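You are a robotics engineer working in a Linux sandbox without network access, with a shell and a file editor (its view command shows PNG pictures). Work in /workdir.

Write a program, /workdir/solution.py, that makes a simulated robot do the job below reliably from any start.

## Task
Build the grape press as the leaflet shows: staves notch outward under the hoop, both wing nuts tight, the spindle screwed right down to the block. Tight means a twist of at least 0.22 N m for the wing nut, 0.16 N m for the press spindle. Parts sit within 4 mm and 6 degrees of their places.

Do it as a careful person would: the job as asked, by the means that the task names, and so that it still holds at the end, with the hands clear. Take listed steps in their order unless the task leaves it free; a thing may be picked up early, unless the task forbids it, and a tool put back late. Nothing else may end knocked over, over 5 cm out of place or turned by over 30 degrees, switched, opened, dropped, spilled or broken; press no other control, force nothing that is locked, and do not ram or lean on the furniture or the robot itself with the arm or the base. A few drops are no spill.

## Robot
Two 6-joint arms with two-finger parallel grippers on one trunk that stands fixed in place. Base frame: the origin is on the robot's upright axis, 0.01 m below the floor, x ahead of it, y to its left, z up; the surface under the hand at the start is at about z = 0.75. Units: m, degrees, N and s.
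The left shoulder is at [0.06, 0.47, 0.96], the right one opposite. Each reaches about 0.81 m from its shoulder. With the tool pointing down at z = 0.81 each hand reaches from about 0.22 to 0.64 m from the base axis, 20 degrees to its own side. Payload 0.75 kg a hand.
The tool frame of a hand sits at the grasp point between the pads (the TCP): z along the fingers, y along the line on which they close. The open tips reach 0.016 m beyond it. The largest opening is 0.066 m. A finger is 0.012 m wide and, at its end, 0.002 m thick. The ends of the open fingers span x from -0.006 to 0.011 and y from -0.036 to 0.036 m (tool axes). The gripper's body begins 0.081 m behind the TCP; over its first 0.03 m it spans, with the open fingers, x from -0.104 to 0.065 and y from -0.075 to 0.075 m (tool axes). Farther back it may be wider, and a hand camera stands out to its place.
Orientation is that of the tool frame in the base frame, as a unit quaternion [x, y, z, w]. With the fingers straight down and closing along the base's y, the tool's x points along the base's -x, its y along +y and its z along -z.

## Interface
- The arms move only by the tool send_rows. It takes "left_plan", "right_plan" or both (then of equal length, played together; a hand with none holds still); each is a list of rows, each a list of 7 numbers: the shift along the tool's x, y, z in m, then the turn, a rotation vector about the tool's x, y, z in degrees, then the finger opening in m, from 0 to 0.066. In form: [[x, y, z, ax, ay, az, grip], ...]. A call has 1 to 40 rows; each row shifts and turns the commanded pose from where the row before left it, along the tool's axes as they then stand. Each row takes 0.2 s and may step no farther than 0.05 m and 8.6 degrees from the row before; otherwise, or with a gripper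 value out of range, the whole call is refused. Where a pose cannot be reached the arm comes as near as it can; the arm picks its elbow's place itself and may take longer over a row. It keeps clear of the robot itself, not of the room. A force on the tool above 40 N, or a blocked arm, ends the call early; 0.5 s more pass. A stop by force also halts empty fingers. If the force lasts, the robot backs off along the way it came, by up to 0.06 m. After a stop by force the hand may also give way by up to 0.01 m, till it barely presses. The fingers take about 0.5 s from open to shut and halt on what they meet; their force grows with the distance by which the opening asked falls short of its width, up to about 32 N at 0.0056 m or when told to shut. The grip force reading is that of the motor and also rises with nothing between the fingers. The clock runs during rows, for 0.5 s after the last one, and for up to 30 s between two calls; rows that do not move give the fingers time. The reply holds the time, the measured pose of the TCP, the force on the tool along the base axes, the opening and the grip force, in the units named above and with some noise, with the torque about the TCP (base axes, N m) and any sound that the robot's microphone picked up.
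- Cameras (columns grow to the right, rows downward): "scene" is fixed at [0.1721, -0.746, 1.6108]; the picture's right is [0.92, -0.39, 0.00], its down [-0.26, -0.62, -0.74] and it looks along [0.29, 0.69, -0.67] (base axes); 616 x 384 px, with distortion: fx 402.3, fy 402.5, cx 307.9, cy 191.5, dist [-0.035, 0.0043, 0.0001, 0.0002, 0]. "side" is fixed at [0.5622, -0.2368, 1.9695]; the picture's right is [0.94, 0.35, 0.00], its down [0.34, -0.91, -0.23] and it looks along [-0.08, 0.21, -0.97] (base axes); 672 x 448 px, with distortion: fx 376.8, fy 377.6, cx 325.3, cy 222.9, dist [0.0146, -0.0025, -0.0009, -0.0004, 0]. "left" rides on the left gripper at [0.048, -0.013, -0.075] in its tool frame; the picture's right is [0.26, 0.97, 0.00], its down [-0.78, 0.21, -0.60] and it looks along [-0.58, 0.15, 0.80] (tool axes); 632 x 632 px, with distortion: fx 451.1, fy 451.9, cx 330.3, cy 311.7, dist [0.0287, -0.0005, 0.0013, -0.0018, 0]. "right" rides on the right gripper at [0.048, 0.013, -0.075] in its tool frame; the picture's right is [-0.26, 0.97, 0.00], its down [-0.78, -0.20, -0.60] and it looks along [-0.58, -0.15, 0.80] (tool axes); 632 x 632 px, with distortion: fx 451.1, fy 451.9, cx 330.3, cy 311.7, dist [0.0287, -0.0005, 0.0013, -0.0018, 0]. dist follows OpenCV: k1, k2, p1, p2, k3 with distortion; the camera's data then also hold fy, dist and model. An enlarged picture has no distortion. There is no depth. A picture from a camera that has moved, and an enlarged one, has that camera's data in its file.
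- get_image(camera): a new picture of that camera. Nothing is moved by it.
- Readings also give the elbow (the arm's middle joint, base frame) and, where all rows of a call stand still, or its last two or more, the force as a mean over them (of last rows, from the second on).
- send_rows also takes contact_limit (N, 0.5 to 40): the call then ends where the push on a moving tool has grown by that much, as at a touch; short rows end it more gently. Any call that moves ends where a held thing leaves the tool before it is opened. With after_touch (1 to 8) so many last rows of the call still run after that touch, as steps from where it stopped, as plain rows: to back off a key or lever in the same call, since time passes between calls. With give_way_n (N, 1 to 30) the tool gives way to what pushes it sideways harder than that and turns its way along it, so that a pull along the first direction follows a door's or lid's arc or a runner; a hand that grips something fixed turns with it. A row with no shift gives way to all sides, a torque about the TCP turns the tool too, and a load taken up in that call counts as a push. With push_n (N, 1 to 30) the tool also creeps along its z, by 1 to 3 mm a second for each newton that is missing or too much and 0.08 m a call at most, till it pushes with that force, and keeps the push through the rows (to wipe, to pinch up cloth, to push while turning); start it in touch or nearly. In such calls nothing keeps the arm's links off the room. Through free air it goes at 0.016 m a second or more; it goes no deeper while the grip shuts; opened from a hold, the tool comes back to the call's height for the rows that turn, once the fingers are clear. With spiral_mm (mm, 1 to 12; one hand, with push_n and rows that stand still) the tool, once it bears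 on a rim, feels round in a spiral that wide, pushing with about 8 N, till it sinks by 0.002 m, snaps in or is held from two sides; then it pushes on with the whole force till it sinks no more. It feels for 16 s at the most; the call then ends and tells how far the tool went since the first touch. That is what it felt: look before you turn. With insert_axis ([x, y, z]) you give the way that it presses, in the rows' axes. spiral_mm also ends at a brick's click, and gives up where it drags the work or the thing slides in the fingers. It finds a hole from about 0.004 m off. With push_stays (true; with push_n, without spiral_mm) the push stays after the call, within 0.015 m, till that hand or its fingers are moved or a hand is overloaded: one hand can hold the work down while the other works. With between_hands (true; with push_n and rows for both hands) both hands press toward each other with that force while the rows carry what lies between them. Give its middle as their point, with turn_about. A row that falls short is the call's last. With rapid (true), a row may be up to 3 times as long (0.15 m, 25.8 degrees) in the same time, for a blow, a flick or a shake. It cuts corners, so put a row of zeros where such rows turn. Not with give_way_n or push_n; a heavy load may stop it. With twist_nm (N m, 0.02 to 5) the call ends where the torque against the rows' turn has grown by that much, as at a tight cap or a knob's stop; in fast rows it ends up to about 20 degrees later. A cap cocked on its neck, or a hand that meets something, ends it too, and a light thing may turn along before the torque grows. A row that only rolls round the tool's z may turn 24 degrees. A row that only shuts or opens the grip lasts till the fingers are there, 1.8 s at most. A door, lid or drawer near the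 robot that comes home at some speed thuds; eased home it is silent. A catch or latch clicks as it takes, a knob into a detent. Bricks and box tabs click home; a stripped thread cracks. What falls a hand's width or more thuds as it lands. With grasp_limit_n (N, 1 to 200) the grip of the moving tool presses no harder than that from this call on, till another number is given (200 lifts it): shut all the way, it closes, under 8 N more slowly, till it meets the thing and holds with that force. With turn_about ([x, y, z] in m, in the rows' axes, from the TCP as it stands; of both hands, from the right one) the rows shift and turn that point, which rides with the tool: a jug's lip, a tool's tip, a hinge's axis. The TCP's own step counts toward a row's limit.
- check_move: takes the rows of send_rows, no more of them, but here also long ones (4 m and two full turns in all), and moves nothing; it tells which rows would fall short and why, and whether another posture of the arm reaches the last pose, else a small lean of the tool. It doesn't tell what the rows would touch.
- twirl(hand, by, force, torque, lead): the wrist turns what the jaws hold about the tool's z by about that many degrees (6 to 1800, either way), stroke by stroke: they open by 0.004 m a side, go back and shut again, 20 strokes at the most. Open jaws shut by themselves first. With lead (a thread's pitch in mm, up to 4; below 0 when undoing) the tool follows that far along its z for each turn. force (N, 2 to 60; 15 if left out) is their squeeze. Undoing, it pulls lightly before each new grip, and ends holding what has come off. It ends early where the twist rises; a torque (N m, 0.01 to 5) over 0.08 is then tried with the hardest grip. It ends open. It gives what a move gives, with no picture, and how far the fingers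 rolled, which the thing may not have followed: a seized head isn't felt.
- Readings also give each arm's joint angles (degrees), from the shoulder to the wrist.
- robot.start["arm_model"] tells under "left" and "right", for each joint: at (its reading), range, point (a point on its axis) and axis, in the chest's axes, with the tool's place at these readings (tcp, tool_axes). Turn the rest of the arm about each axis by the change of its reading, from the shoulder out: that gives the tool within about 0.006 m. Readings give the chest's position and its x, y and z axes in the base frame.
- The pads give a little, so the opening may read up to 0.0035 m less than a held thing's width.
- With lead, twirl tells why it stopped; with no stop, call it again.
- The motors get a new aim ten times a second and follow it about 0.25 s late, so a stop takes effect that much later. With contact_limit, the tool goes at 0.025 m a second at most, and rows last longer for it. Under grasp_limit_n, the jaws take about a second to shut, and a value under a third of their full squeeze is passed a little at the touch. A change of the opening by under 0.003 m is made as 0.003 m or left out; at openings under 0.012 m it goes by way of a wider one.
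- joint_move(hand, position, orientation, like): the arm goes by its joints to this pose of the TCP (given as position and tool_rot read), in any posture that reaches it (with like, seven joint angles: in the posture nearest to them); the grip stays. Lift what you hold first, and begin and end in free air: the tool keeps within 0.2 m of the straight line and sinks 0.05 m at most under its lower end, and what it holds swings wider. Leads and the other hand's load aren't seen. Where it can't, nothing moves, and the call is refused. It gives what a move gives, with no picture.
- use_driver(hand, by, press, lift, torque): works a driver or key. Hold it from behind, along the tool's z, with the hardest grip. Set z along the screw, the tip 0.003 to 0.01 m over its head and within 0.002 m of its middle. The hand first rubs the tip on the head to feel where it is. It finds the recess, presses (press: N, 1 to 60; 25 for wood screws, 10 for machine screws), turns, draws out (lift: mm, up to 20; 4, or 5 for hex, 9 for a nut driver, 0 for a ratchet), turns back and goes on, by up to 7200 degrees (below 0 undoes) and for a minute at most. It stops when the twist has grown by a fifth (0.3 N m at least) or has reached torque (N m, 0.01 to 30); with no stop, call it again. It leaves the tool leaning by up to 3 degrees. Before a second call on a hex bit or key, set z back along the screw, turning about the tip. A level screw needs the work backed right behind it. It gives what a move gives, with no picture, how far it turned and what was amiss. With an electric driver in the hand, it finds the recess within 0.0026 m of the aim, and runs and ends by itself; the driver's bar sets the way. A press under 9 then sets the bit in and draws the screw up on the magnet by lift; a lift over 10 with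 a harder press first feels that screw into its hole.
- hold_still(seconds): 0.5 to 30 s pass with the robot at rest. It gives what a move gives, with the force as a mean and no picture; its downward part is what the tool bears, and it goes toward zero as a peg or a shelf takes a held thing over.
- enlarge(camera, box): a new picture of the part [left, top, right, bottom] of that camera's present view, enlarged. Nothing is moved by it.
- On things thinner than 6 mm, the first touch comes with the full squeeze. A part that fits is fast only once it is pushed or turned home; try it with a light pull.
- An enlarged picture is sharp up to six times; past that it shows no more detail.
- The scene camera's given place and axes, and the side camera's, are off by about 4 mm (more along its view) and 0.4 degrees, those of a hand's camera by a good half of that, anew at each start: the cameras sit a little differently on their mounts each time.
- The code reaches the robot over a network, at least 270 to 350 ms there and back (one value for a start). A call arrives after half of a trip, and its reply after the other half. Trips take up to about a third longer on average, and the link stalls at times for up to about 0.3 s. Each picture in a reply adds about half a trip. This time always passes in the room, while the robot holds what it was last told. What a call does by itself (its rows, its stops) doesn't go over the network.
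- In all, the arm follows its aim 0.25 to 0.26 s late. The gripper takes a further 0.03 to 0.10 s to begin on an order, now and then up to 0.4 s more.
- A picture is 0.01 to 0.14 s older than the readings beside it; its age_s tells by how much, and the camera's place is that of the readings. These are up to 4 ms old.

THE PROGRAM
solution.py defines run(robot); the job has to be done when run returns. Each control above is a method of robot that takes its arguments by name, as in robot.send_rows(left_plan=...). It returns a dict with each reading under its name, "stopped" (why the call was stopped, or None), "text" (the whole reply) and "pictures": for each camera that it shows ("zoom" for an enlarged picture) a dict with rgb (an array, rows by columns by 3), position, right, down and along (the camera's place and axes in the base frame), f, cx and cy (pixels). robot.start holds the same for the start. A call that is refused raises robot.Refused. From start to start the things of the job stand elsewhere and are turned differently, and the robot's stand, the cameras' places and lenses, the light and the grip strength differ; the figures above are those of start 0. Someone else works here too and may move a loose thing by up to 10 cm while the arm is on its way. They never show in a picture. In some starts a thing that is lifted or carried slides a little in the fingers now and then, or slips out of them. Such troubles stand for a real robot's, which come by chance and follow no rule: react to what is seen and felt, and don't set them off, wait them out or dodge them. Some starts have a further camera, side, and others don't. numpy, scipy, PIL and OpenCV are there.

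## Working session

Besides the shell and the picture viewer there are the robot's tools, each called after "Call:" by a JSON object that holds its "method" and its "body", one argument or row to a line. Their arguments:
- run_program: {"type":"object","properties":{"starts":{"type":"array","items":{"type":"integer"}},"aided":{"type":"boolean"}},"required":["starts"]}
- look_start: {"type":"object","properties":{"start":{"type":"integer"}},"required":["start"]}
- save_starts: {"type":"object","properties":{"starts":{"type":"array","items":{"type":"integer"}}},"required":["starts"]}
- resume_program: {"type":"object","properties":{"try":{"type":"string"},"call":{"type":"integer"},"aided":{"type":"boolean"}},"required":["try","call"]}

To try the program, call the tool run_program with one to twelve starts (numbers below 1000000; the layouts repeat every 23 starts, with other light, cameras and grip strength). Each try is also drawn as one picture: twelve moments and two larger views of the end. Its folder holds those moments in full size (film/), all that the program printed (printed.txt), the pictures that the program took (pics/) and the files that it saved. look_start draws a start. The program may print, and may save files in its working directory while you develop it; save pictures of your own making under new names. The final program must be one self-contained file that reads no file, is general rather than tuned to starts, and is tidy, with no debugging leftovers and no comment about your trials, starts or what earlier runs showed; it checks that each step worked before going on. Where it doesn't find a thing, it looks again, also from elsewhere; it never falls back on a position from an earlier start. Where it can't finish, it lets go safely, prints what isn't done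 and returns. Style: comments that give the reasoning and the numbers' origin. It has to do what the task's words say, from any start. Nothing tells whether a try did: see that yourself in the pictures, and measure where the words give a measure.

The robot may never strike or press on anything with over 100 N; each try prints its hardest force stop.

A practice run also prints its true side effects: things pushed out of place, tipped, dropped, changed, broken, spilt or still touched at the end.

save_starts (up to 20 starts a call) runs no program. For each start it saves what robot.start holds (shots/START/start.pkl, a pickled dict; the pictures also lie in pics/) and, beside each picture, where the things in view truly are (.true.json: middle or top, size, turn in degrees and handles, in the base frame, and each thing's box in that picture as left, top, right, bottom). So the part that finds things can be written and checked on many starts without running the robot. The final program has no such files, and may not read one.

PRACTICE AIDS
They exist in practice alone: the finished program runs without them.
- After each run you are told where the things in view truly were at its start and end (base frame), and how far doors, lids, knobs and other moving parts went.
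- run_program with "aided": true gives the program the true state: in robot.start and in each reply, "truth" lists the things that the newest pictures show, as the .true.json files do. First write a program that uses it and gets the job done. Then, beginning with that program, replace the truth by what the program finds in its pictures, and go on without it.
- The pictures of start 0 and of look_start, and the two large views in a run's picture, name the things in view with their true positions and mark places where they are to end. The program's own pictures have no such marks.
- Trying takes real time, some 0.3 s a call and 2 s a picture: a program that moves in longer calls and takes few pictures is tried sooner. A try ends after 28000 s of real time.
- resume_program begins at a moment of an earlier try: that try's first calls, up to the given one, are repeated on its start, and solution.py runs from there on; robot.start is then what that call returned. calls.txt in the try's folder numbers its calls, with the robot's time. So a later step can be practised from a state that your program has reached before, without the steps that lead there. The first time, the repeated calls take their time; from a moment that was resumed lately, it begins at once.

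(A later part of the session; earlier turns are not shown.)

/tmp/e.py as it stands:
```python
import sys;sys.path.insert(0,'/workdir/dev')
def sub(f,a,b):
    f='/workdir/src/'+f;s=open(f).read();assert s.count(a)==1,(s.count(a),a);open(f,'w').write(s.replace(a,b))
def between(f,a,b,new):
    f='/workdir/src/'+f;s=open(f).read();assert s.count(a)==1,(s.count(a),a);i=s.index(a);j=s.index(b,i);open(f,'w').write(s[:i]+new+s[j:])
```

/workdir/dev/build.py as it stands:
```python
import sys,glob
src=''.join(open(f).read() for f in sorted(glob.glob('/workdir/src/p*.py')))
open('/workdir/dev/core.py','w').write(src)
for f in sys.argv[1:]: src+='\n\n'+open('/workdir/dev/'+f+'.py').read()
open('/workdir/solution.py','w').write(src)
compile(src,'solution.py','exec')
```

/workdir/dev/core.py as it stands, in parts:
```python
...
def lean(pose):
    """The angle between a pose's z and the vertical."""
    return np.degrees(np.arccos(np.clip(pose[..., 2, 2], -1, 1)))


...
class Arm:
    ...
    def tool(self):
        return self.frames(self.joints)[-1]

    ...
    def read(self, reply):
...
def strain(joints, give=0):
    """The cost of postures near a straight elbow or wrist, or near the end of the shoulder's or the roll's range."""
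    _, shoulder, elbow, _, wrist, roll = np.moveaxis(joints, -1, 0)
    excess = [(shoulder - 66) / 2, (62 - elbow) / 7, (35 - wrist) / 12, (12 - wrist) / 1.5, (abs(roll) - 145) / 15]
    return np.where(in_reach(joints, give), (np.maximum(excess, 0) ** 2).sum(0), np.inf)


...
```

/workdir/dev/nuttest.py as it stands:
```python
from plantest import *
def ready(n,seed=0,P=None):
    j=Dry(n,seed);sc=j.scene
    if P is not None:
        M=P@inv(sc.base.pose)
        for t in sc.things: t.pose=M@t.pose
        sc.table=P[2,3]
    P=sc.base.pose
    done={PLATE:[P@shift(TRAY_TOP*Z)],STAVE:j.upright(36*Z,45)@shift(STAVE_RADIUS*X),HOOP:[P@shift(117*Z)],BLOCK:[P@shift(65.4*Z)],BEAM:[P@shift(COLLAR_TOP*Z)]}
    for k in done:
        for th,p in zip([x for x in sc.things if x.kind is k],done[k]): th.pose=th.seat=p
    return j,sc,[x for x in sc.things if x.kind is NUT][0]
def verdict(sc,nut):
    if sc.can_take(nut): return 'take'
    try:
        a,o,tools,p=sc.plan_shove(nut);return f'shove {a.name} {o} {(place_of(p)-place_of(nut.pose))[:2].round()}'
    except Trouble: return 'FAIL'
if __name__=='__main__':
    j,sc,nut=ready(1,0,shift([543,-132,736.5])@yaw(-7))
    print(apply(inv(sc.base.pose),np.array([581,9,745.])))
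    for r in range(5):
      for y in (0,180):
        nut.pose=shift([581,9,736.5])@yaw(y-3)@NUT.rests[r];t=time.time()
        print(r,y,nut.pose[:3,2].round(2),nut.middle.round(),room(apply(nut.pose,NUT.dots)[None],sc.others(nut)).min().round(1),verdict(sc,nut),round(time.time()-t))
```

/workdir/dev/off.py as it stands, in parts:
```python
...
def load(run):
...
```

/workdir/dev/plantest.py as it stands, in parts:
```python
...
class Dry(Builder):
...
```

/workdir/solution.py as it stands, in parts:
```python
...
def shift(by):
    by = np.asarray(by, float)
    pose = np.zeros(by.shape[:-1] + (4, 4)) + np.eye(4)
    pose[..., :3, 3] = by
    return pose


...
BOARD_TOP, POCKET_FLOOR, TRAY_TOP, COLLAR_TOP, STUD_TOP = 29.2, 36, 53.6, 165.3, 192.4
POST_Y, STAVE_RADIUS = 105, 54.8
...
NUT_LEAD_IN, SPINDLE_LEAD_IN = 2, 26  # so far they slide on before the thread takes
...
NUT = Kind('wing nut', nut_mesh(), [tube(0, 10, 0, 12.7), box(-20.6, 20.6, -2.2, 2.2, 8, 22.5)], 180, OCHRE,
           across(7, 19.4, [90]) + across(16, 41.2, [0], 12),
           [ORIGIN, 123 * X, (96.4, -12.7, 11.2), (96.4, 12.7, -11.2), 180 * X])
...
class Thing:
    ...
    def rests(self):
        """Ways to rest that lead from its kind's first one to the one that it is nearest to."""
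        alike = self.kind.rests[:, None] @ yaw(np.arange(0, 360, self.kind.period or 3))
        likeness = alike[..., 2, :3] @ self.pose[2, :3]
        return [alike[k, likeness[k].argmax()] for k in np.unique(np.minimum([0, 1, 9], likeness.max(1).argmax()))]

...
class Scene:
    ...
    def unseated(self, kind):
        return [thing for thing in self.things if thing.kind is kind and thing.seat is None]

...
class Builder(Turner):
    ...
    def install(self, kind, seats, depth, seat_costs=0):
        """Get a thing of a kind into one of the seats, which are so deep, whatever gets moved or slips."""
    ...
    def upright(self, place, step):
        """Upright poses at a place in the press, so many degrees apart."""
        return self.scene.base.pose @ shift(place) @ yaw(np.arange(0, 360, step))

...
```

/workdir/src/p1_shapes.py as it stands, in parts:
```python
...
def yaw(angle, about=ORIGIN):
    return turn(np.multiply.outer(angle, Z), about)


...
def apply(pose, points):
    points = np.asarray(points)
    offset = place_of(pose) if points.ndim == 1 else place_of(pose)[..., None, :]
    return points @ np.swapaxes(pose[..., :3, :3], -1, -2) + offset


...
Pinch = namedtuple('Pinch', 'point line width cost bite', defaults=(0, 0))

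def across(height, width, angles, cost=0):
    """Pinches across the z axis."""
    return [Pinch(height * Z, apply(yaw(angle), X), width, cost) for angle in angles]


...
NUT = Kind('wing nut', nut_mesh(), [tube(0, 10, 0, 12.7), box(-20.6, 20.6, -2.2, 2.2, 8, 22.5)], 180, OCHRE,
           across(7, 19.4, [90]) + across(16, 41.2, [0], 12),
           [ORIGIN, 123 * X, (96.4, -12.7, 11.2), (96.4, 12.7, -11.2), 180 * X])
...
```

Call:
{"method": "run_program", "body": {
  "starts": [301,35,84,94,78,65],
  "aided": true
}}

```text
start 301: the program ran to its end; ended at 508 s after 238 calls; force stops 0; side effects: none; picture: runs/070_start301/film.png
truly, at the start (base frame, m): oak stave middle [0.515, 0.287, 0.784], turned -28.0 degrees; oak stave middle [0.347, 0.28, 0.784], turned -132.0 degrees; oak stave middle [0.386, 0.158, 0.784], turned -136.0 degrees; oak stave middle [0.378, 0.058, 0.784], turned 10.0 degrees; oak stave middle [0.508, 0.395, 0.784], turned 32.0 degrees; oak stave middle [0.627, 0.202, 0.784], turned 173.0 degrees; oak stave middle [0.619, 0.138, 0.784], turned 173.0 degrees; oak stave middle [0.612, 0.073, 0.784], turned 173.0 degrees; iron hoop middle [0.75, 0.184, 0.744], turned -9.0 degrees; pressing plate middle [0.534, -0.617, 0.757], turned -76.0 degrees; pressing block middle [0.685, -0.336, 0.779], turned 119.0 degrees; press beam middle [0.766, -0.444, 0.748], turned -173.0 degrees; wing nut middle [0.446, -0.361, 0.748], turned -158.0 degrees; wing nut middle [0.405, -0.468, 0.748], turned -60.0 degrees; press spindle middle [0.522, -0.45, 0.753], turned -178.0 degrees
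truly, at the end (base frame, m): oak stave middle [0.515, 0.287, 0.784], turned -28.0 degrees; oak stave middle [0.347, 0.28, 0.784], turned -132.0 degrees; oak stave middle [0.386, 0.158, 0.784], turned -136.0 degrees; oak stave middle [0.378, 0.058, 0.784], turned 10.0 degrees; oak stave middle [0.508, 0.395, 0.784], turned 32.0 degrees; oak stave middle [0.627, 0.202, 0.784], turned 173.0 degrees; oak stave middle [0.619, 0.138, 0.784], turned 173.0 degrees; oak stave middle [0.612, 0.073, 0.784], turned 173.0 degrees; iron hoop middle [0.75, 0.184, 0.744], turned -9.0 degrees; pressing plate middle [0.534, -0.617, 0.757], turned -76.0 degrees; pressing block middle [0.685, -0.336, 0.779], turned 119.0 degrees; press beam middle [0.766, -0.444, 0.748], turned -173.0 degrees; wing nut middle [0.446, -0.361, 0.748], turned -158.0 degrees; wing nut middle [0.444, -0.552, 0.748], turned -123.0 degrees; press spindle middle [0.522, -0.45, 0.753], turned -178.0 degrees
^^^^^^^^^^^^^^^^
  File "solution.py", line 1795, in check_place
    raise Lost(thing)
<run_path>.Lost: the wing nut keeps getting lost

During handling of the above exception, another exception occurred:

Traceback (most recent call last):
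  File "solution.py", line 2347, in run
    try: f(Rec(robot))
         ~^^^^^^^^^^^^
  File "solution.py", line 2393, in run
    say('LOST');b.find_again(e.thing,[])
                ~~~~~~~~~~~~^^^^^^^^^^^^
  File "solution.py", line 1733, in find_again
    scene.things.remove(thing)
    ~~~~~~~~~~~~~~~~~~~^^^^^^^
ValueError: list.remove(x): x not in list

start 35: the program ran to its end; ended at 842 s after 383 calls; force stops 0; side effects: none; picture: runs/070_start35/film.png
truly, at the start (base frame, m): oak stave middle [0.329, 0.242, 0.787], turned 89.0 degrees; oak stave middle [0.43, 0.295, 0.787], turned -110.0 degrees; oak stave middle [0.294, 0.102, 0.787], turned -93.0 degrees; oak stave middle [0.49, 0.125, 0.787], turned 179.0 degrees; oak stave middle [0.555, 0.4, 0.787], turned -156.0 degrees; oak stave middle [0.582, 0.253, 0.787], turned 179.0 degrees; oak stave middle [0.581, 0.188, 0.787], turned 179.0 degrees; oak stave middle [0.448, 0.091, 0.787], turned 159.0 degrees; iron hoop middle [0.719, 0.242, 0.746], turned -9.0 degrees; pressing plate middle [0.505, -0.338, 0.76], turned 81.0 degrees; pressing block middle [0.655, -0.247, 0.782], turned 63.0 degrees; press beam middle [0.636, -0.487, 0.75], turned -83.0 degrees; wing nut middle [0.377, -0.321, 0.751], turned 99.0 degrees; wing nut middle [0.317, -0.35, 0.751], turned -6.0 degrees; press spindle middle [0.53, -0.448, 0.756], turned 106.0 degrees
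truly, at the end (base frame, m): oak stave middle [0.329, 0.242, 0.787], turned 89.0 degrees; oak stave middle [0.43, 0.295, 0.787], turned -110.0 degrees; oak stave middle [0.294, 0.102, 0.787], turned -93.0 degrees; oak stave middle [0.49, 0.125, 0.787], turned 179.0 degrees; oak stave middle [0.555, 0.4, 0.787], turned -156.0 degrees; oak stave middle [0.582, 0.253, 0.787], turned 179.0 degrees; oak stave middle [0.581, 0.188, 0.787], turned 179.0 degrees; oak stave middle [0.448, 0.091, 0.787], turned 159.0 degrees; iron hoop middle [0.719, 0.242, 0.746], turned -9.0 degrees; pressing plate middle [0.505, -0.338, 0.76], turned 81.0 degrees; pressing block middle [0.655, -0.247, 0.782], turned 63.0 degrees; press beam middle [0.636, -0.487, 0.75], turned -83.0 degrees; wing nut middle [0.421, -0.314, 0.751], turned 102.0 degrees; wing nut middle [0.317, -0.35, 0.751], turned -6.0 degrees; press spindle middle [0.53, -0.448, 0.756], turned 106.0 degrees; leaflet middle [0.826, -0.104, 0.872], turned -97.0 degrees

start 84: the program ran to its end; ended at 259 s after 119 calls; force stops 0; side effects: none; picture: runs/070_start84/film.png
truly, at the start (base frame, m): oak stave middle [0.367, 0.232, 0.782], turned 96.0 degrees; oak stave middle [0.522, 0.309, 0.782], turned 178.0 degrees; oak stave middle [0.37, 0.18, 0.782], turned -179.0 degrees; oak stave middle [0.303, 0.064, 0.782], turned -111.0 degrees; oak stave middle [0.596, 0.407, 0.782], turned 88.0 degrees; oak stave middle [0.612, 0.306, 0.782], turned 178.0 degrees; oak stave middle [0.61, 0.241, 0.782], turned 178.0 degrees; oak stave middle [0.548, 0.112, 0.782], turned 58.0 degrees; iron hoop middle [0.721, 0.295, 0.741], turned 17.0 degrees; pressing plate middle [0.512, -0.232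, 0.755], turned 17.0 degrees; pressing block middle [0.619, -0.293, 0.777], turned 162.0 degrees; press beam middle [0.764, -0.451, 0.745], turned 81.0 degrees; wing nut middle [0.349, -0.427, 0.746], turned -152.0 degrees; wing nut middle [0.596, -0.455, 0.746], turned -118.0 degrees; press spindle middle [0.544, -0.362, 0.752], turned -87.0 degrees
truly, at the end (base frame, m): oak stave middle [0.367, 0.232, 0.782], turned 96.0 degrees; oak stave middle [0.522, 0.309, 0.782], turned 178.0 degrees; oak stave middle [0.37, 0.18, 0.782], turned -179.0 degrees; oak stave middle [0.303, 0.064, 0.782], turned -111.0 degrees; oak stave middle [0.596, 0.407, 0.782], turned 88.0 degrees; oak stave middle [0.612, 0.306, 0.782], turned 178.0 degrees; oak stave middle [0.61, 0.241, 0.782], turned 178.0 degrees; oak stave middle [0.548, 0.112, 0.782], turned 58.0 degrees; iron hoop middle [0.721, 0.295, 0.741], turned 17.0 degrees; pressing plate middle [0.512, -0.232, 0.755], turned 17.0 degrees; pressing block middle [0.619, -0.293, 0.777], turned 162.0 degrees; press beam middle [0.764, -0.451, 0.745], turned 81.0 degrees; wing nut middle [0.349, -0.427, 0.746], turned -152.0 degrees; wing nut middle [0.545, -0.43, 0.746], turned -119.0 degrees; press spindle middle [0.544, -0.362, 0.752], turned -87.0 degrees
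^^^^^^^^^^^^^^^^
  File "solution.py", line 1795, in check_place
    raise Lost(thing)
<run_path>.Lost: the wing nut keeps getting lost

During handling of the above exception, another exception occurred:

Traceback (most recent call last):
  File "solution.py", line 2347, in run
    try: f(Rec(robot))
         ~^^^^^^^^^^^^
  File "solution.py", line 2393, in run
    say('LOST');b.find_again(e.thing,[])
                ~~~~~~~~~~~~^^^^^^^^^^^^
  File "solution.py", line 1733, in find_again
    scene.things.remove(thing)
    ~~~~~~~~~~~~~~~~~~~^^^^^^^
ValueError: list.remove(x): x not in list

start 94: the program ran to its end; ended at 732 s after 347 calls; force stops 0; side effects: none; picture: runs/070_start94/film.png
truly, at the start (base frame, m): oak stave middle [0.515, 0.287, 0.779], turned -28.0 degrees; oak stave middle [0.347, 0.28, 0.779], turned -132.0 degrees; oak stave middle [0.386, 0.158, 0.779], turned -136.0 degrees; oak stave middle [0.378, 0.058, 0.779], turned 10.0 degrees; oak stave middle [0.508, 0.395, 0.779], turned 32.0 degrees; oak stave middle [0.627, 0.202, 0.779], turned 173.0 degrees; oak stave middle [0.619, 0.138, 0.779], turned 173.0 degrees; oak stave middle [0.612, 0.073, 0.779], turned 173.0 degrees; iron hoop middle [0.75, 0.184, 0.738], turned -9.0 degrees; pressing plate middle [0.534, -0.617, 0.752], turned -76.0 degrees; pressing block middle [0.685, -0.336, 0.774], turned 119.0 degrees; press beam middle [0.766, -0.444, 0.742], turned -173.0 degrees; wing nut middle [0.446, -0.361, 0.743], turned -158.0 degrees; wing nut middle [0.405, -0.468, 0.743], turned -60.0 degrees; press spindle middle [0.522, -0.45, 0.748], turned -178.0 degrees
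truly, at the end (base frame, m): oak stave middle [0.515, 0.287, 0.779], turned -28.0 degrees; oak stave middle [0.347, 0.28, 0.779], turned -132.0 degrees; oak stave middle [0.386, 0.158, 0.779], turned -136.0 degrees; oak stave middle [0.378, 0.058, 0.779], turned 10.0 degrees; oak stave middle [0.508, 0.395, 0.779], turned 32.0 degrees; oak stave middle [0.627, 0.202, 0.779], turned 173.0 degrees; oak stave middle [0.619, 0.138, 0.779], turned 173.0 degrees; oak stave middle [0.612, 0.073, 0.779], turned 173.0 degrees; iron hoop middle [0.75, 0.184, 0.738], turned -9.0 degrees; pressing plate middle [0.534, -0.617, 0.752], turned -76.0 degrees; pressing block middle [0.685, -0.336, 0.774], turned 119.0 degrees; press beam middle [0.766, -0.444, 0.742], turned -173.0 degrees; wing nut middle [0.446, -0.361, 0.743], turned -158.0 degrees; wing nut middle [0.464, -0.556, 0.743], turned -137.0 degrees; press spindle middle [0.522, -0.45, 0.748], turned -178.0 degrees
^^^^^^^^^^^^^^^^
  File "solution.py", line 1795, in check_place
    raise Lost(thing)
<run_path>.Lost: the wing nut keeps getting lost

During handling of the above exception, another exception occurred:

Traceback (most recent call last):
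  File "solution.py", line 2347, in run
    try: f(Rec(robot))
         ~^^^^^^^^^^^^
  File "solution.py", line 2393, in run
    say('LOST');b.find_again(e.thing,[])
                ~~~~~~~~~~~~^^^^^^^^^^^^
  File "solution.py", line 1733, in find_again
    scene.things.remove(thing)
    ~~~~~~~~~~~~~~~~~~~^^^^^^^
ValueError: list.remove(x): x not in list

start 78: the program ran to its end; ended at 860 s after 404 calls; force stops 0; side effects: none; picture: runs/070_start78/film.png
truly, at the start (base frame, m): oak stave middle [0.45, 0.428, 0.789], turned -70.0 degrees; oak stave middle [0.45, 0.325, 0.789], turned -176.0 degrees; oak stave middle [0.323, 0.195, 0.789], turned 117.0 degrees; oak stave middle [0.327, 0.09, 0.789], turned -102.0 degrees; oak stave middle [0.575, 0.451, 0.789], turned -11.0 degrees; oak stave middle [0.54, 0.331, 0.789], turned -176.0 degrees; oak stave middle [0.544, 0.266, 0.789], turned -176.0 degrees; oak stave middle [0.548, 0.201, 0.789], turned -176.0 degrees; iron hoop middle [0.667, 0.342, 0.748], turned 96.0 degrees; pressing plate middle [0.349, -0.121, 0.762], turned -97.0 degrees; pressing block middle [0.618, -0.254, 0.784], turned 16.0 degrees; press beam middle [0.766, -0.377, 0.752], turned 24.0 degrees; wing nut middle [0.446, -0.207, 0.753], turned -132.0 degrees; wing nut middle [0.397, -0.326, 0.753], turned -60.0 degrees; press spindle middle [0.493, -0.31, 0.759], turned 174.0 degrees
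truly, at the end (base frame, m): oak stave middle [0.45, 0.428, 0.789], turned -70.0 degrees; oak stave middle [0.45, 0.325, 0.789], turned -176.0 degrees; oak stave middle [0.323, 0.195, 0.789], turned 117.0 degrees; oak stave middle [0.327, 0.09, 0.789], turned -102.0 degrees; oak stave middle [0.575, 0.451, 0.789], turned -11.0 degrees; oak stave middle [0.54, 0.331, 0.789], turned -176.0 degrees; oak stave middle [0.544, 0.266, 0.789], turned -176.0 degrees; oak stave middle [0.548, 0.201, 0.789], turned -176.0 degrees; iron hoop middle [0.667, 0.342, 0.748], turned 96.0 degrees; pressing plate middle [0.349, -0.121, 0.762], turned -97.0 degrees; pressing block middle [0.618, -0.254, 0.784], turned 16.0 degrees; press beam middle [0.766, -0.377, 0.752], turned 24.0 degrees; wing nut middle [0.556, -0.478, 0.753], turned -106.0 degrees; wing nut middle [0.397, -0.326, 0.753], turned -60.0 degrees; press spindle middle [0.493, -0.31, 0.759], turned 174.0 degrees

start 65: the program ran to its end; ended at 668 s after 318 calls; force stops 0; side effects: none; picture: runs/070_start65/film.png
truly, at the start (base frame, m): oak stave middle [0.316, 0.378, 0.782], turned -34.0 degrees; oak stave middle [0.318, 0.243, 0.782], turned 168.0 degrees; oak stave middle [0.454, 0.177, 0.782], turned -21.0 degrees; oak stave middle [0.341, 0.09, 0.782], turned 103.0 degrees; oak stave middle [0.514, 0.481, 0.782], turned 134.0 degrees; oak stave middle [0.574, 0.293, 0.782], turned -176.0 degrees; oak stave middle [0.578, 0.228, 0.782], turned -176.0 degrees; oak stave middle [0.583, 0.163, 0.782], turned -176.0 degrees; iron hoop middle [0.67, 0.248, 0.741], turned 3.0 degrees; pressing plate middle [0.408, -0.267, 0.755], turned 99.0 degrees; pressing block middle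 [0.646, -0.267, 0.777], turned 129.0 degrees; press beam middle [0.76, -0.452, 0.745], turned -138.0 degrees; wing nut middle [0.318, -0.352, 0.746], turned -165.0 degrees; wing nut middle [0.395, -0.394, 0.746], turned -47.0 degrees; press spindle middle [0.593, -0.435, 0.752], turned -72.0 degrees
truly, at the end (base frame, m): oak stave middle [0.316, 0.378, 0.782], turned -34.0 degrees; oak stave middle [0.318, 0.243, 0.782], turned 168.0 degrees; oak stave middle [0.454, 0.177, 0.782], turned -21.0 degrees; oak stave middle [0.341, 0.09, 0.782], turned 103.0 degrees; oak stave middle [0.514, 0.481, 0.782], turned 134.0 degrees; oak stave middle [0.574, 0.293, 0.782], turned -176.0 degrees; oak stave middle [0.578, 0.228, 0.782], turned -176.0 degrees; oak stave middle [0.583, 0.163, 0.782], turned -176.0 degrees; iron hoop middle [0.67, 0.248, 0.741], turned 3.0 degrees; pressing plate middle [0.408, -0.267, 0.755], turned 99.0 degrees; pressing block middle [0.646, -0.267, 0.777], turned 129.0 degrees; press beam middle [0.76, -0.452, 0.745], turned -138.0 degrees; wing nut middle [0.318, -0.352, 0.746], turned -165.0 degrees; wing nut middle [0.418, -0.374, 0.746], turned -56.0 degrees; press spindle middle [0.593, -0.435, 0.752], turned -72.0 degrees
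^^^^^^^^^^^^^^^^
  File "solution.py", line 1795, in check_place
    raise Lost(thing)
<run_path>.Lost: the wing nut keeps getting lost

During handling of the above exception, another exception occurred:

Traceback (most recent call last):
  File "solution.py", line 2347, in run
    try: f(Rec(robot))
         ~^^^^^^^^^^^^
  File "solution.py", line 2393, in run
    say('LOST');b.find_again(e.thing,[])
                ~~~~~~~~~~~~^^^^^^^^^^^^
  File "solution.py", line 1733, in find_again
    scene.things.remove(thing)
    ~~~~~~~~~~~~~~~~~~~^^^^^^^
ValueError: list.remove(x): x not in list
```

```bash
cd /workdir && cp dev/final_v1.py solution.py; grep -H "RES" runs/070_*/trace.txt | sed 's/runs.070_start//; s/.trace.txt:\[[0-9]* [0-9]*s\]//' | sort -k3,3g -k5,5g -s | cut -c1-170; grep -H "LOST\|!" runs/070_*/trace.txt | cut -c1-200 | head -20
```

```text
301 RES -3.3 2.1 10 corner [-1.2  1.8] moved [-0. -0.] 31s FNone [18.4 18.4 18.4 18.4 18.4 18.4 18.4 18.4 18.4]
35 RES -3.3 2.1 10 corner [-5.8  0.2] moved [ 0.  -0.1] 31s FNone [4.5 4.5 4.5 4.5 4.5 4.5 4.5 4.5 4.5]
35 RES -3.3 2.1 10 corner [-3.4  1.6] moved [-0.  0.] 31s FNone [18.1 18.1 18.1 18.1 18.1 18.1 18.1 18.1 18.1]
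65 RES -3.3 2.1 10 corner [-4.3  3.2] moved [-1.   0.3] 30s FNone [17.1 17.1 17.1 17.1 17.1 17.1 17.1 17.1 17.1]
65 RES -3.3 2.1 10 corner [-3.3  2.2] moved [0. 0.] 4s F9.9 [18.]
78 RES -3.3 2.1 10 corner [-2.7  2.3] moved [ 0.1 -0. ] 31s FNone [18. 18. 18. 18. 18. 18. 18. 18. 18.]
78 RES -3.3 2.1 10 corner [-4.6  2.1] moved [0. 0.] 31s FNone [18. 18. 18. 18. 18. 18. 18. 18. 18.]
94 RES -3.3 2.1 10 corner [-2.8  2.1] moved [ 0.1 -0. ] 30s FNone [17.7 17.7 17.7 17.7 17.7 17.7 17.7 17.7 17.7]
94 RES -3.3 2.1 10 corner [-3.3  2.4] moved [0. 0.] 30s FNone [17.7 17.7 17.7 17.7 17.7 17.7 17.7 17.7 17.7]
301 RES -3.3 2.1 200 corner [-2.8  2.3] moved [0. 0.] 18s F22.3 [17.3 17.3 17.3 17.3 17.3]
35 RES -3.3 2.1 200 corner [-3.1  1.1] moved [-0.1  0.1] 31s FNone [17.6 17.6 17.6 17.6 17.6 17.6 17.6 17.6 17.6]
35 RES -3.3 2.1 200 corner [-3.3  1.6] moved [-0.1  0. ] 31s FNone [17.4 17.4 17.4 17.4 17.4 17.4 17.4 17.4 17.4]
65 RES -3.3 2.1 200 corner [-2.8  2. ] moved [-0.2  0.1] 30s FNone [18.  17.7 17.7 17.7 17.7 17.7 17.7 17.7 17.7]
78 RES -3.3 2.1 200 corner [-2.3  2.2] moved [-0.5  0.2] 31s FNone [17.7 17.7 17.7 17.7 17.3 17.3 17.3 17.3 17.3]
78 RES -3.3 2.1 200 corner [-1.8  2. ] moved [-0.2  0.1] 31s FNone [17.7 17.7 17.7 17.7 17.7 17.7 17.7 17.7 17.7]
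94 RES -3.3 2.1 200 corner [-3.   1.4] moved [-0.  0.] 30s FNone [17.9 17.9 17.9 17.9 17.9 17.9 17.9 17.9 17.9]
35 RES -1.8 2.1 200 corner [-2.   1.9] moved [-0.  0.] 31s FNone [17.8 17.8 17.8 17.8 17.8 17.8 17.8 17.8 17.8]
35 RES -1.8 2.1 200 corner [-2.1  2.9] moved [-0.2  0.1] 31s FNone [17.4 17.4 17.4 17.4 17.4 17.4 17.4 17.4 17.3]
65 RES -1.8 2.1 200 corner [-1.3  1.6] moved [0. 0.] 30s FNone [18.3 18.3 18.3 18.3 18.3 18.3 18.3 18.3 18.3]
65 RES -1.8 2.1 200 corner [-0.8  1.1] moved [-0.1  0.1] 30s FNone [18.6 18.6 18.6 18.6 18.6 18.6 18.6 18.6 18.6]
78 RES -1.8 2.1 200 corner [-0.9  1.8] moved [-0.1  0.1] 31s FNone [18.4 18.4 18.4 18.4 18.4 18.4 18.4 18.  18. ]
78 RES -1.8 2.1 200 corner [-2.   1.5] moved [ 0.1 -0. ] 31s FNone [18.4 18.4 18.4 18.4 18.4 18.4 18.4 18.4 18.4]
94 RES -1.8 2.1 200 corner [-3.   2.2] moved [-0.3  0.1] 30s FNone [17.7 17.7 17.7 17.7 17.7 17.7 17.7 17.7 17.7]
94 RES -1.8 2.1 200 corner [-3.3  2. ] moved [-7.8 13.7] 27s FNone [17.2 17.2 17.2 17.2 17.2 17.2 17.2  3.9]
35 RES 1.5 2.1 10 corner [1.1 1.9] moved [-0.2  0.1] 31s FNone [19.4 19.4 19.4 19.4 19.4 19.4 19.4 19.4 19.4]
35 RES 1.5 2.1 10 corner [1.3 2.6] moved [-0.2  0.1] 31s FNone [19.2 19.2 19.2 19.2 19.2 19.2 19.2 19.2 19.2]
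65 RES 1.5 2.1 10 corner [1.8 3.3] moved [-0.1  0.1] 30s FNone [18.6 18.6 18.6 18.6 18.6 18.6 18.6 18.6 18.6]
78 RES 1.5 2.1 10 corner [2.4 1.7] moved [-0.   0.1] 31s FNone [19.7 19.7 19.7 19.7 19.7 19.7 19.7 19.7 19.7]
78 RES 1.5 2.1 10 corner [1.7 1.8] moved [0.  0.1] 31s FNone [19.7 19.7 19.7 19.7 19.7 19.7 19.7 19.7 19.7]
94 RES 1.5 2.1 10 corner [2.  0.6] moved [0.2 0. ] 30s FNone [19.8 19.8 19.8 19.8 19.8 19.8 19.8 19.8 19.8]
301 RES 1.5 2.1 200 corner [1.7 2. ] moved [-0.2  0. ] 31s FNone [18.7 18.7 18.7 18.7 18.7 18.7 18.7 18.5 18.5]
35 RES 1.5 2.1 200 corner [2.  2.3] moved [-0.2  0.1] 31s FNone [18.9 18.9 18.9 18.9 18.9 18.9 18.9 18.9 18.9]
35 RES 1.5 2.1 200 corner [2.6 2.5] moved [-0.  0.] 31s FNone [19.2 19.2 19.2 19.2 19.2 19.2 19.2 19.2 19.2]
65 RES 1.5 2.1 200 corner [2.5 2.2] moved [-0.1  0.1] 30s FNone [19.2 19.2 19.2 19.2 19.2 19.2 19.2 19.2 19.2]
65 RES 1.5 2.1 200 corner [2.5 1.6] moved [2.  1.5] 30s FNone [19.5 19.5 19.5 19.5 19.5 19.5 19.5 18.9 18.9]
78 RES 1.5 2.1 200 corner [2.3 2.4] moved [-0.   0.1] 31s FNone [19. 19. 19. 19. 19. 19. 19. 19. 19.]
78 RES 1.5 2.1 200 corner [1.8 2.9] moved [0.1 0.1] 31s FNone [18.7 18.7 18.7 18.7 18.7 18.7 18.7 18.7 18.7]
94 RES 1.5 2.1 200 corner [1.7 1.7] moved [-0.9  0.2] 30s FNone [19. 19. 19. 19. 19. 19. 19. 19. 19.]
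94 RES 1.5 2.1 200 corner [0.6 1.6] moved [-0.   0.1] 30s FNone [19. 19. 19. 19. 19. 19. 19. 19. 19.]
301 RES 4 2.1 200 corner [5.  1.3] moved [-0.1  0.1] 31s FNone [19.2 19.2 19.2 19.2 19.2 19.2 19.2 19.2 19.2]
35 RES 4 2.1 200 corner [4.  1.9] moved [0.5 0. ] 31s FNone [19. 19. 19. 19. 19. 19. 19. 19. 19.]
35 RES 4 2.1 200 corner [4.5 2.2] moved [0.1 0. ] 30s FNone [19. 19. 19. 19. 19. 19. 19. 19. 19.]
65 RES 4 2.1 200 corner [4.4 0.9] moved [-0.3  0.1] 30s FNone [19.2 19.2 19.2 19.2 19.2 19.2 19.2 19.2 19.2]
78 RES 4 2.1 200 corner [4.3 2.4] moved [-0.1  0.1] 31s FNone [19. 19. 19. 19. 19. 19. 19. 19. 19.]
78 RES 4 2.1 200 corner [3.8 2.6] moved [-0.   0.1] 31s FNone [19. 19. 19. 19. 19. 19. 19. 19. 19.]
94 RES 4 2.1 200 corner [4.2 2.9] moved [-0.1  0. ] 30s FNone [19. 19. 19. 19. 19. 19. 19. 19. 19.]
runs/070_start301/trace.txt:[106 225s] LOST
runs/070_start301/trace.txt:[223 474s]   ! send_rows stopped in row 4 (right hand): the held thing left the tool; the commanded pose is now the measured one
runs/070_start301/trace.txt:[223 474s] LOST
runs/070_start301/trace.txt:[238 508s] LOST
runs/070_start301/trace.txt:    say('LOST');b.find_again(e.thing,[])
runs/070_start65/trace.txt:[303 631s]   ! send_rows stopped in row 13 (right hand): the held thing left the tool; the commanded pose is now the measured one
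runs/070_start65/trace.txt:[303 631s] LOST
runs/070_start65/trace.txt:[318 667s] LOST
runs/070_start65/trace.txt:    say('LOST');b.find_again(e.thing,[])
runs/070_start84/trace.txt:[104 220s] LOST
runs/070_start84/trace.txt:[119 259s] LOST
runs/070_start84/trace.txt:    say('LOST');b.find_again(e.thing,[])
runs/070_start94/trace.txt:[328 692s]   ! send_rows stopped in row 2 (right hand): the held thing left the tool; the commanded pose is now the measured one
runs/070_start94/trace.txt:[332 696s] LOST
runs/070_start94/trace.txt:[347 731s] LOST
runs/070_start94/trace.txt:    say('LOST');b.find_again(e.thing,[])
```

```bash
cd /workdir; for k in 'press spindle' 'pressing plate' 'pressing block' 'oak stave'; do echo "== $k"; timeout 140 dev/py nutgap.py "$k" | sed 's/_start/_/g' | cut -c1-420; done
```

```text
== press spindle
(14.0, 0) 2 first [13. 13. 13. 13. 13.] drop [0. 0.] []
(14.0, 15) 28 first [12.8 12.9 13.  13.2 13.2] drop [ 0.   0.   0.2 12.9] [('043_16', 830, 11)]
(14.0, 30) 2 first [16.4 16.5 17.  17.5 17.6] drop [ 0.1 16.4] [('043_19', 983, 11)]
(14.0, 45) 1 first [16.2 16.2 16.2 16.2 16.2] drop [16.2] [('043_10', 1019, 18)]
(18.0, 15) 2 first [17.5 17.6 17.8 18.  18.1] drop [0.  0.4] []
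(18.0, 30) 5 first [16.  16.2 17.  17.7 17.8] drop [0. 0. 0. 0.] []
(18.0, 45) 4 first [16.  16.4 17.5 18.  18.2] drop [0.  0.  0.  0.3] []
(52.6, 15) 28 first [50.2 50.9 51.1 51.3 51.3] drop [ 0.2  0.3  0.3 51.2] [('043_7', 938, 18)]
(52.6, 30) 14 first [51.  51.  51.2 51.3 51.3] drop [ 0.   0.   0.4 51.3] [('043_14', 1105, 12)]
(52.6, 45) 1 first [51.2 51.2 51.2 51.2 51.2] drop [0.] []
(52.6, 60) 1 first [51.2 51.2 51.2 51.2 51.2] drop [51.2] [('050_43', 1250, 12)]
== pressing plate
(24.0, 15) 1 first [22.5 22.5 22.5 22.5 22.5] drop [0.] []
(24.0, 30) 59 first [22.3 22.5 22.6 22.8 22.9] drop [ 0.3  0.4 22.6 22.6] [('040_0', 105, 12), ('040_3', 105, 14)]
(24.0, 45) 33 first [22.4 22.4 22.7 23.  23. ] drop [ 0.   0.1  0.2 22.9] [('042_4', 106, 11)]
(24.0, 60) 15 first [22.4 22.5 22.7 22.8 22.9] drop [0.1 0.2 0.3 0.3] []
== pressing block
(45.6, 30) 60 first [44.2 44.4 44.6 44.8 45. ] drop [ 0.3 44.4 44.8 44.8] [('043_16', 624, 18), ('043_19', 673, 15), ('043_21', 693, 14)]
(45.6, 45) 29 first [44.1 44.4 44.7 44.9 45. ] drop [44.4 44.5 44.7 44.8] [('043_10', 795, 18), ('043_23', 798, 16), ('043_23', 828, 10), ('043_7', 686, 14)]
(45.6, 60) 3 first [44.2 44.2 44.3 44.5 44.6] drop [0.  0.  0.3] []
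== oak stave
(8.0, 15) 48 first [7.  7.  7.2 7.4 7.5] drop [0.2 0.2 0.2 0.3] []
(8.0, 30) 181 first [ 6.7  7.   7.1  7.3 12.6] drop [7.  7.  7.1 7.4] [('041_1', 450, 18), ('041_17', 463, 15), ('043_10', 226, 16), ('043_7', 300, 14)]
(8.0, 45) 97 first [6.7 7.  7.2 7.3 7.4] drop [0.4 7.2 7.2 7.3] [('041_8', 323, 17), ('041_8', 377, 25), ('043_23', 285, 14)]
(8.0, 60) 23 first [6.6 6.8 6.9 7.  7.2] drop [0.  0.  0.2 7. ] [('041_12', 538, 17)]
(8.0, 75) 4 first [6.6 6.6 6.7 6.8 6.8] drop [0.  0.  0.  0.3] []
(13.6, 15) 9 first [11.9 12.2 12.6 12.9 12.9] drop [0.  0.  0.  0.3] []
(13.6, 30) 105 first [12.2 12.2 12.6 13.  13. ] drop [ 1.1  5.7 12.3 12.4] [('041_1', 214, 13), ('041_1', 278, 35), ('043_19', 493, 14), ('055_52', 270, 16)]
(13.6, 45) 37 first [12.  12.2 12.3 12.6 13.1] drop [ 0.3  0.3  0.4 12.2] [('041_15', 397, 18)]
(13.6, 60) 12 first [11.9 12.2 12.3 12.8 12.9] drop [ 0.3  0.3  0.3 11.9] [('041_15', 296, 10)]
(13.6, 75) 3 first [12.2 12.2 12.2 12.3 12.3] drop [0.  0.  0.2] []
(34.2, 0) 4 first [33.8 33.8 34.  34.  34. ] drop [ 0.   0.   0.  33.8] [('041_1', 596, 25)]
(34.2, 15) 26 first [33.8 33.8 33.9 34.1 34.2] drop [33.8 33.9 34.  34.2] [('041_1', 1426, 10), ('041_12', 859, 15), ('041_17', 655, 10), ('043_14', 680, 20)]
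(34.2, 30) 149 first [33.6 33.8 33.9 34.2 34.4] drop [33.9 33.9 34.  34.2] [('041_1', 515, 18), ('041_12', 169, 12), ('041_12', 274, 14), ('041_12', 744, 19), ('041_17', 580, 13), ('041_8', 175, 16), ('043_14', 464, 15), ('043_23', 185, 15), ('043_23', 350, 18), ('045_39', 182, 16), ('055_48', 361, 11)]
(34.2, 45) 124 first [33.6 33.8 33.9 34.  34.3] drop [33.8 33.9 33.9 33.9] [('041_1', 143, 14), ('043_19', 325, 12), ('043_21', 141, 12), ('043_7', 144, 15)]
(34.2, 60) 90 first [33.5 33.7 33.8 34.  34.4] drop [ 0.3  0.3 33.8 33.8] [('041_17', 340, 15), ('064_79', 352, 27)]
(34.2, 75) 12 first [33.7 33.7 33.8 34.  34. ] drop [0.  0.  0.1 0.2] []
(36.0, 60) 2 first [35.1 35.1 35.2 35.3 35.3] drop [0. 0.] []
(39.0, 15) 1 first [34.3 34.3 34.3 34.3 34.3] drop [0.4] []
```

```bash
cd /workdir && cp -r src dev/src_bak17 && python3 -c "
import pickle;print(sorted(pickle.load(open('dev/stands.pkl','rb'))))" && S="2 7 13 20 22 25 30 35 43 64 66 82 84 89 94 99 112 135" && (timeout 280 dev/py plantest.py n 0 $S > /tmp/before.txt &) ; sleep 4; python3 - <<'E'
exec(open('/tmp/e.py').read())
sub('p1_shapes.py','''def across(height, width, angles, cost=0):
    """Pinches across the z axis."""
    return [Pinch(height * Z, apply(yaw(angle), X), width, cost) for angle in angles]''','''def across(height, width, angles, cost=0, bite=0):
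    """Pinches across the z axis."""
    return [Pinch(height * Z, apply(yaw(angle), X), width, cost, bite) for angle in angles]''')
sub('p1_shapes.py','''           across(7, 19.4, [90]) + across(16, 41.2, [0], 12),''','''           # Its body is a cone, which creeps out of leaning fingers unless their lower corners are past its axis.
           across(10.8, 20.4, [90], bite=5) + across(16, 41.2, [0], 12),''')
E
python3 dev/build.py; S="2 7 13 20 22 25 30 35 43 64 66 82 84 89 94 99 112 135"; timeout 280 dev/py plantest.py n 0 $S > /tmp/after.txt; sleep 3; paste -d'\n' /tmp/before.txt /tmp/after.txt
```

```text
[0, 1, 2, 3, 4, 5, 6, 7, 8, 9, 10, 11, 12, 13, 14, 15, 16, 17, 18, 19, 20, 21, 22, 23, 24, 25, 26, 27, 28, 29, 30, 31, 32, 33, 34, 35, 36, 37, 38, 39, 40, 41, 42, 43, 44, 45, 46, 47, 48, 49, 50, 51, 52, 53, 54, 55, 56, 57, 58, 59, 60, 61, 62, 63, 64, 65, 66, 67, 68, 69, 70, 71, 72, 73, 74, 76, 77, 78, 79, 81, 82, 84, 85, 87, 88, 89, 90, 91, 92, 94, 95, 99, 100, 111, 112, 118, 135, 141, 158, 181, 204, 207, 333, 512, 777, 1000, 1501, 2048, 5003, 9999, 12345, 50000, 77777, 100000, 250001, 400003, 500000, 654321, 900001, 999999]
2 [ 548. -132.] 10s nuR19 sw135 turn180 nuR19>47 nuR19 sw90 turn73
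2 [ 548. -132.] 9s nuR20 sw155 turn180 nuR20>47 nuR20 sw90 turn73
7 [535.   8.] 7s nuR19 sw115 turn124 nuR19>38 nuL19 sw110 turn126
7 [535.   8.] 7s nuR20 sw115 turn124 nuR20>38 nuL20 sw110 turn126
13 [495. -27.] 10s nuR19 sw110 turn146 nuR19>35 nuL19 sw130 turn131
13 [495. -27.] 11s nuR20 sw110 turn146 nuR20>35 nuL20 sw130 turn131
20 [622. -21.] 3s nuR19 sw80 turn71 nuR41>41 nuL19 sw75 turn69
20 [622. -21.] 3s nuR20 sw80 turn71 nuR41>41 nuL20 sw75 turn69
22 [511.  -4.] 9s nuR19 sw120 turn136 nuR19>35 nuL19 sw120 turn127
22 [511.  -4.] 10s nuR20 sw120 turn136 nuR20>35 nuL20 sw120 turn127
25 [522.  72.] 10s nuR19 sw110 turn97 nuR19>35 nuL19 sw125 turn148
25 [522.  72.] 10s nuR20 sw110 turn97 nuR20>35 nuL20 sw135 turn150
30 [585. -42.] 5s nuR19 sw110 turn109 nuR19>41 nuL19 sw85 turn85
30 [585. -42.] 5s nuR20 sw110 turn109 nuR20>41 nuL20 sw85 turn85
35 [ 527. -105.] 10s nuR19 sw125 turn180 nuR19 sw55 turn80
35 [ 527. -105.] 10s nuR20 sw155 turn180 nuR20 sw55 turn80
43 [579. -77.] 5s nuR19 sw110 turn123 nuR19>41 nuL19 sw80 turn58
43 [579. -77.] 5s nuR20 sw110 turn123 nuR20>41 nuL20 sw80 turn58
64 [ 551. -140.] 8s nuR19 sw125 turn161 nuR19 sw95 turn94
64 [ 551. -140.] 8s nuR20 sw140 turn163 nuR20 sw95 turn94
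66 [622. -21.] 3s nuR19 sw80 turn72 nuR41>41 nuL19 sw75 turn70
66 [622. -21.] 3s nuR20 sw80 turn72 nuR41>41 nuL20 sw75 turn70
82 [549. -73.] 7s nuR19 sw115 turn127 nuR19>38 nuL19 sw100 turn93
82 [549. -73.] 7s nuR20 sw125 turn129 nuR20>38 nuL20 sw95 turn93
84 [562. -32.] 6s nuR19 sw110 turn124 nuR19>41 nuL19 sw90 turn94
84 [562. -32.] 5s nuR20 sw110 turn124 nuR20>41 nuL20 sw85 turn94
89 [622. -21.] 3s nuR19 sw80 turn72 nuR41>41 nuL19 sw75 turn71
89 [622. -21.] 3s nuR20 sw80 turn72 nuR41>41 nuL20 sw75 turn71
94 [ 548. -132.] 11s nuR19 sw135 turn180 nuR19>47 nuR19 sw90 turn73
94 [ 548. -132.] 10s nuR20 sw155 turn180 nuR20>47 nuR20 sw90 turn73
99 [585. -42.] 5s nuR19 sw110 turn109 nuR19>41 nuL19 sw85 turn85
99 [585. -42.] 4s nuR20 sw110 turn109 nuR20>41 nuL20 sw85 turn85
112 [622. -21.] 3s nuR19 sw80 turn72 nuR41>41 nuL19 sw75 turn71
112 [622. -21.] 3s nuR20 sw80 turn72 nuR41>41 nuL20 sw75 turn71
135 [578. -77.] 5s nuR19 sw110 turn123 nuR19>41 nuL19 sw80 turn71
135 [578. -77.] 5s nuR20 sw110 turn123 nuR20>41 nuL20 sw80 turn71
```

```bash
cd /workdir && grep -n "bite=5" solution.py && cat > dev/nuttest4.py <<'E'
from nuttest import *
for r in range(1,5):
    j,sc,nut=ready(13);sc.things.remove(sc.unseated(NUT)[1])
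    nut.pose=shift([380,-200,sc.table])@yaw(50*r)@NUT.rests[r]
    try: j.install(NUT,j.upright([0,-POST_Y,STUD_TOP-NUT_LEAD_IN],10),NUT_LEAD_IN)
    except Trouble as e: j.out.append(str(e))
    print(r,j.out)
E
timeout 200 dev/py nuttest4.py; cp solution.py dev/final_v2.py
```

```text
343:           across(10.8, 20.4, [90], bite=5) + across(16, 41.2, [0], 12),
1 ['nuR41', 'sw60', 'turn143']
2 ['nuR41>50', 'nuR41', 'sw0', 'turn143']
3 ['nuR41>50', 'nuR41', 'sw0', 'turn143']
4 ['nuR41>50', 'nuR41', 'sw0', 'turn143']
```

```bash
cd /workdir && cat > dev/nuttest4.py <<'E'
from nuttest import *
_sn=Dry.start_nut
def sn(s,arm,seat):
    r=_sn(s,arm,seat);s.out.append(f'tilt{np.degrees(np.arctan2(-arm.tool[2,0],-arm.tool[2,2])):.0f} q{arm.joints.round()} strain {strain(arm.joints):.1f}');return r
Dry.start_nut=sn
_tk=Dry.take
def tk(s,th,c):
    _tk(s,th,c);s.out.append(f'c{c.cost:.0f} lean{lean(th.pose):.0f}->{lean(c.target):.0f}')
Dry.take=tk
for r in range(1,5):
    j,sc,nut=ready(13);sc.things.remove(sc.unseated(NUT)[1])
    nut.pose=shift([380,-200,sc.table])@yaw(50*r)@NUT.rests[r]
    try: j.install(NUT,j.upright([0,-POST_Y,STUD_TOP-NUT_LEAD_IN],10),NUT_LEAD_IN)
    except Trouble as e: j.out.append(str(e))
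    print(r,j.out)
E
timeout 200 dev/py nuttest4.py; cp dev/final_v1.py dev/core.py; echo before; timeout 200 dev/py nuttest4.py; python3 dev/build.py
```

```text
1 ['nuR41', 'c41 lean123->0', 'sw60', 'tilt-70 q[  45.   17.  116. -137.   29.  -32.] strain 0.3', 'turn143']
2 ['nuR41>50', 'c63 lean97->123', 'nuR41', 'c39 lean123->0', 'sw0', 'tilt83 q[  45.   21.  119. -151.   47.  162.] strain inf', 'turn143']
3 ['nuR41>50', 'c63 lean97->123', 'nuR41', 'c39 lean123->0', 'sw0', 'tilt83 q[  45.   21.  119. -151.   47.  162.] strain inf', 'turn143']
4 ['nuR41>50', 'c60 lean180->123', 'nuR41', 'c39 lean123->0', 'sw0', 'tilt83 q[  45.   21.  119. -151.   47.  162.] strain inf', 'turn143']
before
1 ['nuR41', 'c41 lean123->0', 'sw60', 'tilt-70 q[  45.   17.  116. -137.   29.  -32.] strain 0.3', 'turn143']
2 ['nuR41>50', 'c63 lean97->123', 'nuR41', 'c39 lean123->0', 'sw0', 'tilt83 q[  45.   21.  119. -151.   47.  162.] strain inf', 'turn143']
3 ['nuR41>50', 'c63 lean97->123', 'nuR41', 'c39 lean123->0', 'sw0', 'tilt83 q[  45.   21.  119. -151.   47.  162.] strain inf', 'turn143']
4 ['nuR41>50', 'c60 lean180->123', 'nuR41', 'c39 lean123->0', 'sw0', 'tilt83 q[  45.   21.  119. -151.   47.  162.] strain inf', 'turn143']
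```

```bash
cd /workdir && for f in $(grep -l "TAKE wing nut [a-z]* 41.2" runs/0*/trace.txt); do echo $f; grep -A60 "TAKE wing nut [a-z]* 41.2" $f | grep "TAKE\|START NUT\|swing\|misfit\|DROP\|left the\|GAVE\|likeliest" | head -12 | cut -c1-190; done; grep -n "def rests" -B3 -A28 src/p1_shapes.py | tail -28
```

```text
runs/043_start10/trace.txt
[960 1904s] TAKE wing nut right 41.2 swivel 0 [ 0.  0. 16.] tilt 41 cost 41.0 final True at [-102.3 -225.2   15.1  123.1 -128.4] ([0.374, -0.172, 0.743], -134.0, 123, [0.728, 0.759])
[970 1922s] DROP
[987 1988s] TAKE wing nut right 41.2 swivel 0 [ 0.  0. 16.] tilt 40 cost 40.9 final True at [-102.2 -224.2   15.4  122.8 -128.1] ([0.375, -0.171, 0.743], -133.0, 123, [0.728, 0.759])
[1008 2028s]   swing right 15 press False gap 40.9 tq [ 0.1 -0.1  0.4]
[1011 2028s]    misfit [ 0.1  0.3  0.5 15.1]
[1011 2028s] START NUT True 14
[1019 2047s] TAKE press spindle right 14.0 swivel 0 [17.  0. 77.] tilt 47 cost 14.0 final False at [  21.7 -256.7    5.6   74.6  -44. ] ([0.467, -0.245, 0.753], -34.0, 74, [0.707, 0.798])
[1030 2072s] DROP
[1049 2139s] TAKE press spindle left 52.6 swivel 0 [ 0.  0. 77.] tilt 18 cost 10.1 final True at [-248.1 -119.2    3.7   74.2  133.9] ([0.285, -0.041, 0.753], 97.0, 74, [0.706, 0.799])
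[1071 2180s]    misfit [ 0.8 -1.4  0.1  0.5]
runs/043_start16/trace.txt
[796 1458s] TAKE wing nut left 41.2 swivel 0 [ 0.  0. 16.] tilt 43 cost 17.1 final True at [-100.2  137.1    0.5    0.2   47.6] ([0.396, 0.069, 0.751], -133.0, 0, [0.739, 0.762])
[818 1499s]   swing left 100 press False gap 41.1 tq [-0.1 -0.3  0.2]
[821 1499s]    misfit [ 0.2 -0.9  0.4 79.6]
[821 1499s] START NUT True 17
[830 1525s] TAKE press spindle right 14.0 swivel 0 [ 0.  0. 42.] tilt 16 cost 13.9 final False at [  12.9 -207.4    5.2   74.2  -49.2] ([0.473, -0.298, 0.757], -32.0, 74, [0.711, 0.802])
[839 1546s] DROP
[856 1602s] TAKE press spindle right 14.0 swivel 0 [ 0.  0. 42.] tilt 16 cost 13.8 final False at [  13.4 -204.9    5.3   74.2  -48.2] ([0.473, -0.295, 0.757], -30.0, 74, [0.712, 0.802])
[883 1650s]    misfit [ 1.5 -0.8  0.8  0.2]
runs/061_start50/trace.txt
[775 1512s] TAKE wing nut right 41.2 swivel 0 [ 0.  0. 16.] tilt 14 cost 63.0 final False at [-132.2 -189.3   10.6   97.2  154.9] ([0.361, -0.17, 0.747], -28.0, 97, [0.73, 0.763])
[802 1572s] TAKE wing nut right 41.2 swivel 0 [ 0.  0. 16.] tilt 40 cost 38.8 final True at [  24.4 -469.8   14.6  122.9    3.5] ([0.499, -0.477, 0.746], -180.0, 123, [0.731, 0.761])
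[823 1615s]   swing right 20 press False gap 41.0 tq [ 0.  -0.1  0.4]
[826 1615s]    misfit [ 0.2  0.3  0.4 20.1]
[826 1615s] START NUT True 15
[835 1639s] likeliest wing nut 1 [500.8 109.9 932.9] 0.71
[839 1655s]   swing left 145 False gap 40.6 tq [-0.3 -0.3  0.3]
[842 1664s] likeliest wing nut 1 [500.7 110.5 932.4] 0.67
[844 1674s]   swing left 95 False gap 17.8 tq [-0.1 -0.3  0.4]
[848 1686s] likeliest wing nut 1 [500.7 109.7 931.8] 0.64
[851 1701s]   swing left 150 False gap 18.2 tq [-0.1 -0.2  0.3]
[855 1713s] likeliest wing nut 1 [500.7 109.7 931.3] 0.64
369-        self.seat = seat  # its pose in the finished press, once it is there
370-
371-    @property
372:    def rests(self):
373-        """Ways to rest that lead from its kind's first one to the one that it is nearest to."""
374-        alike = self.kind.rests[:, None] @ yaw(np.arange(0, 360, self.kind.period or 3))
375-        likeness = alike[..., 2, :3] @ self.pose[2, :3]
376-        return [alike[k, likeness[k].argmax()] for k in np.unique(np.minimum([0, 1, 9], likeness.max(1).argmax()))]
377-
378-    @property
379-    def loose(self):
380-        """How much less sure its height and lean are than those of a thing that rests flat."""
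381-        return 1 if self.rests[-1][2, :3] @ self.pose[2, :3] > np.cos(np.radians(3)) else 8
382-
383-    @property
384-    def body(self):
385-        return self.kind.mesh, self.pose
386-
387-    @property
388-    def middle(self):
389-        return apply(self.pose, self.kind.mesh.middle)
```

```bash
cd /workdir && cmp solution.py dev/final_v2.py && grep -h "searched" runs/067_*/trace.txt | awk '{print $NF}' | sort -n | tail -3; free -m | head -2; df -h . | tail -1
```

```text
621
624
624
               total        used        free      shared  buff/cache   available
Mem:            3983         414        3454          13         404        3569
/dev/vda        252G   12G   71G  14% /
```

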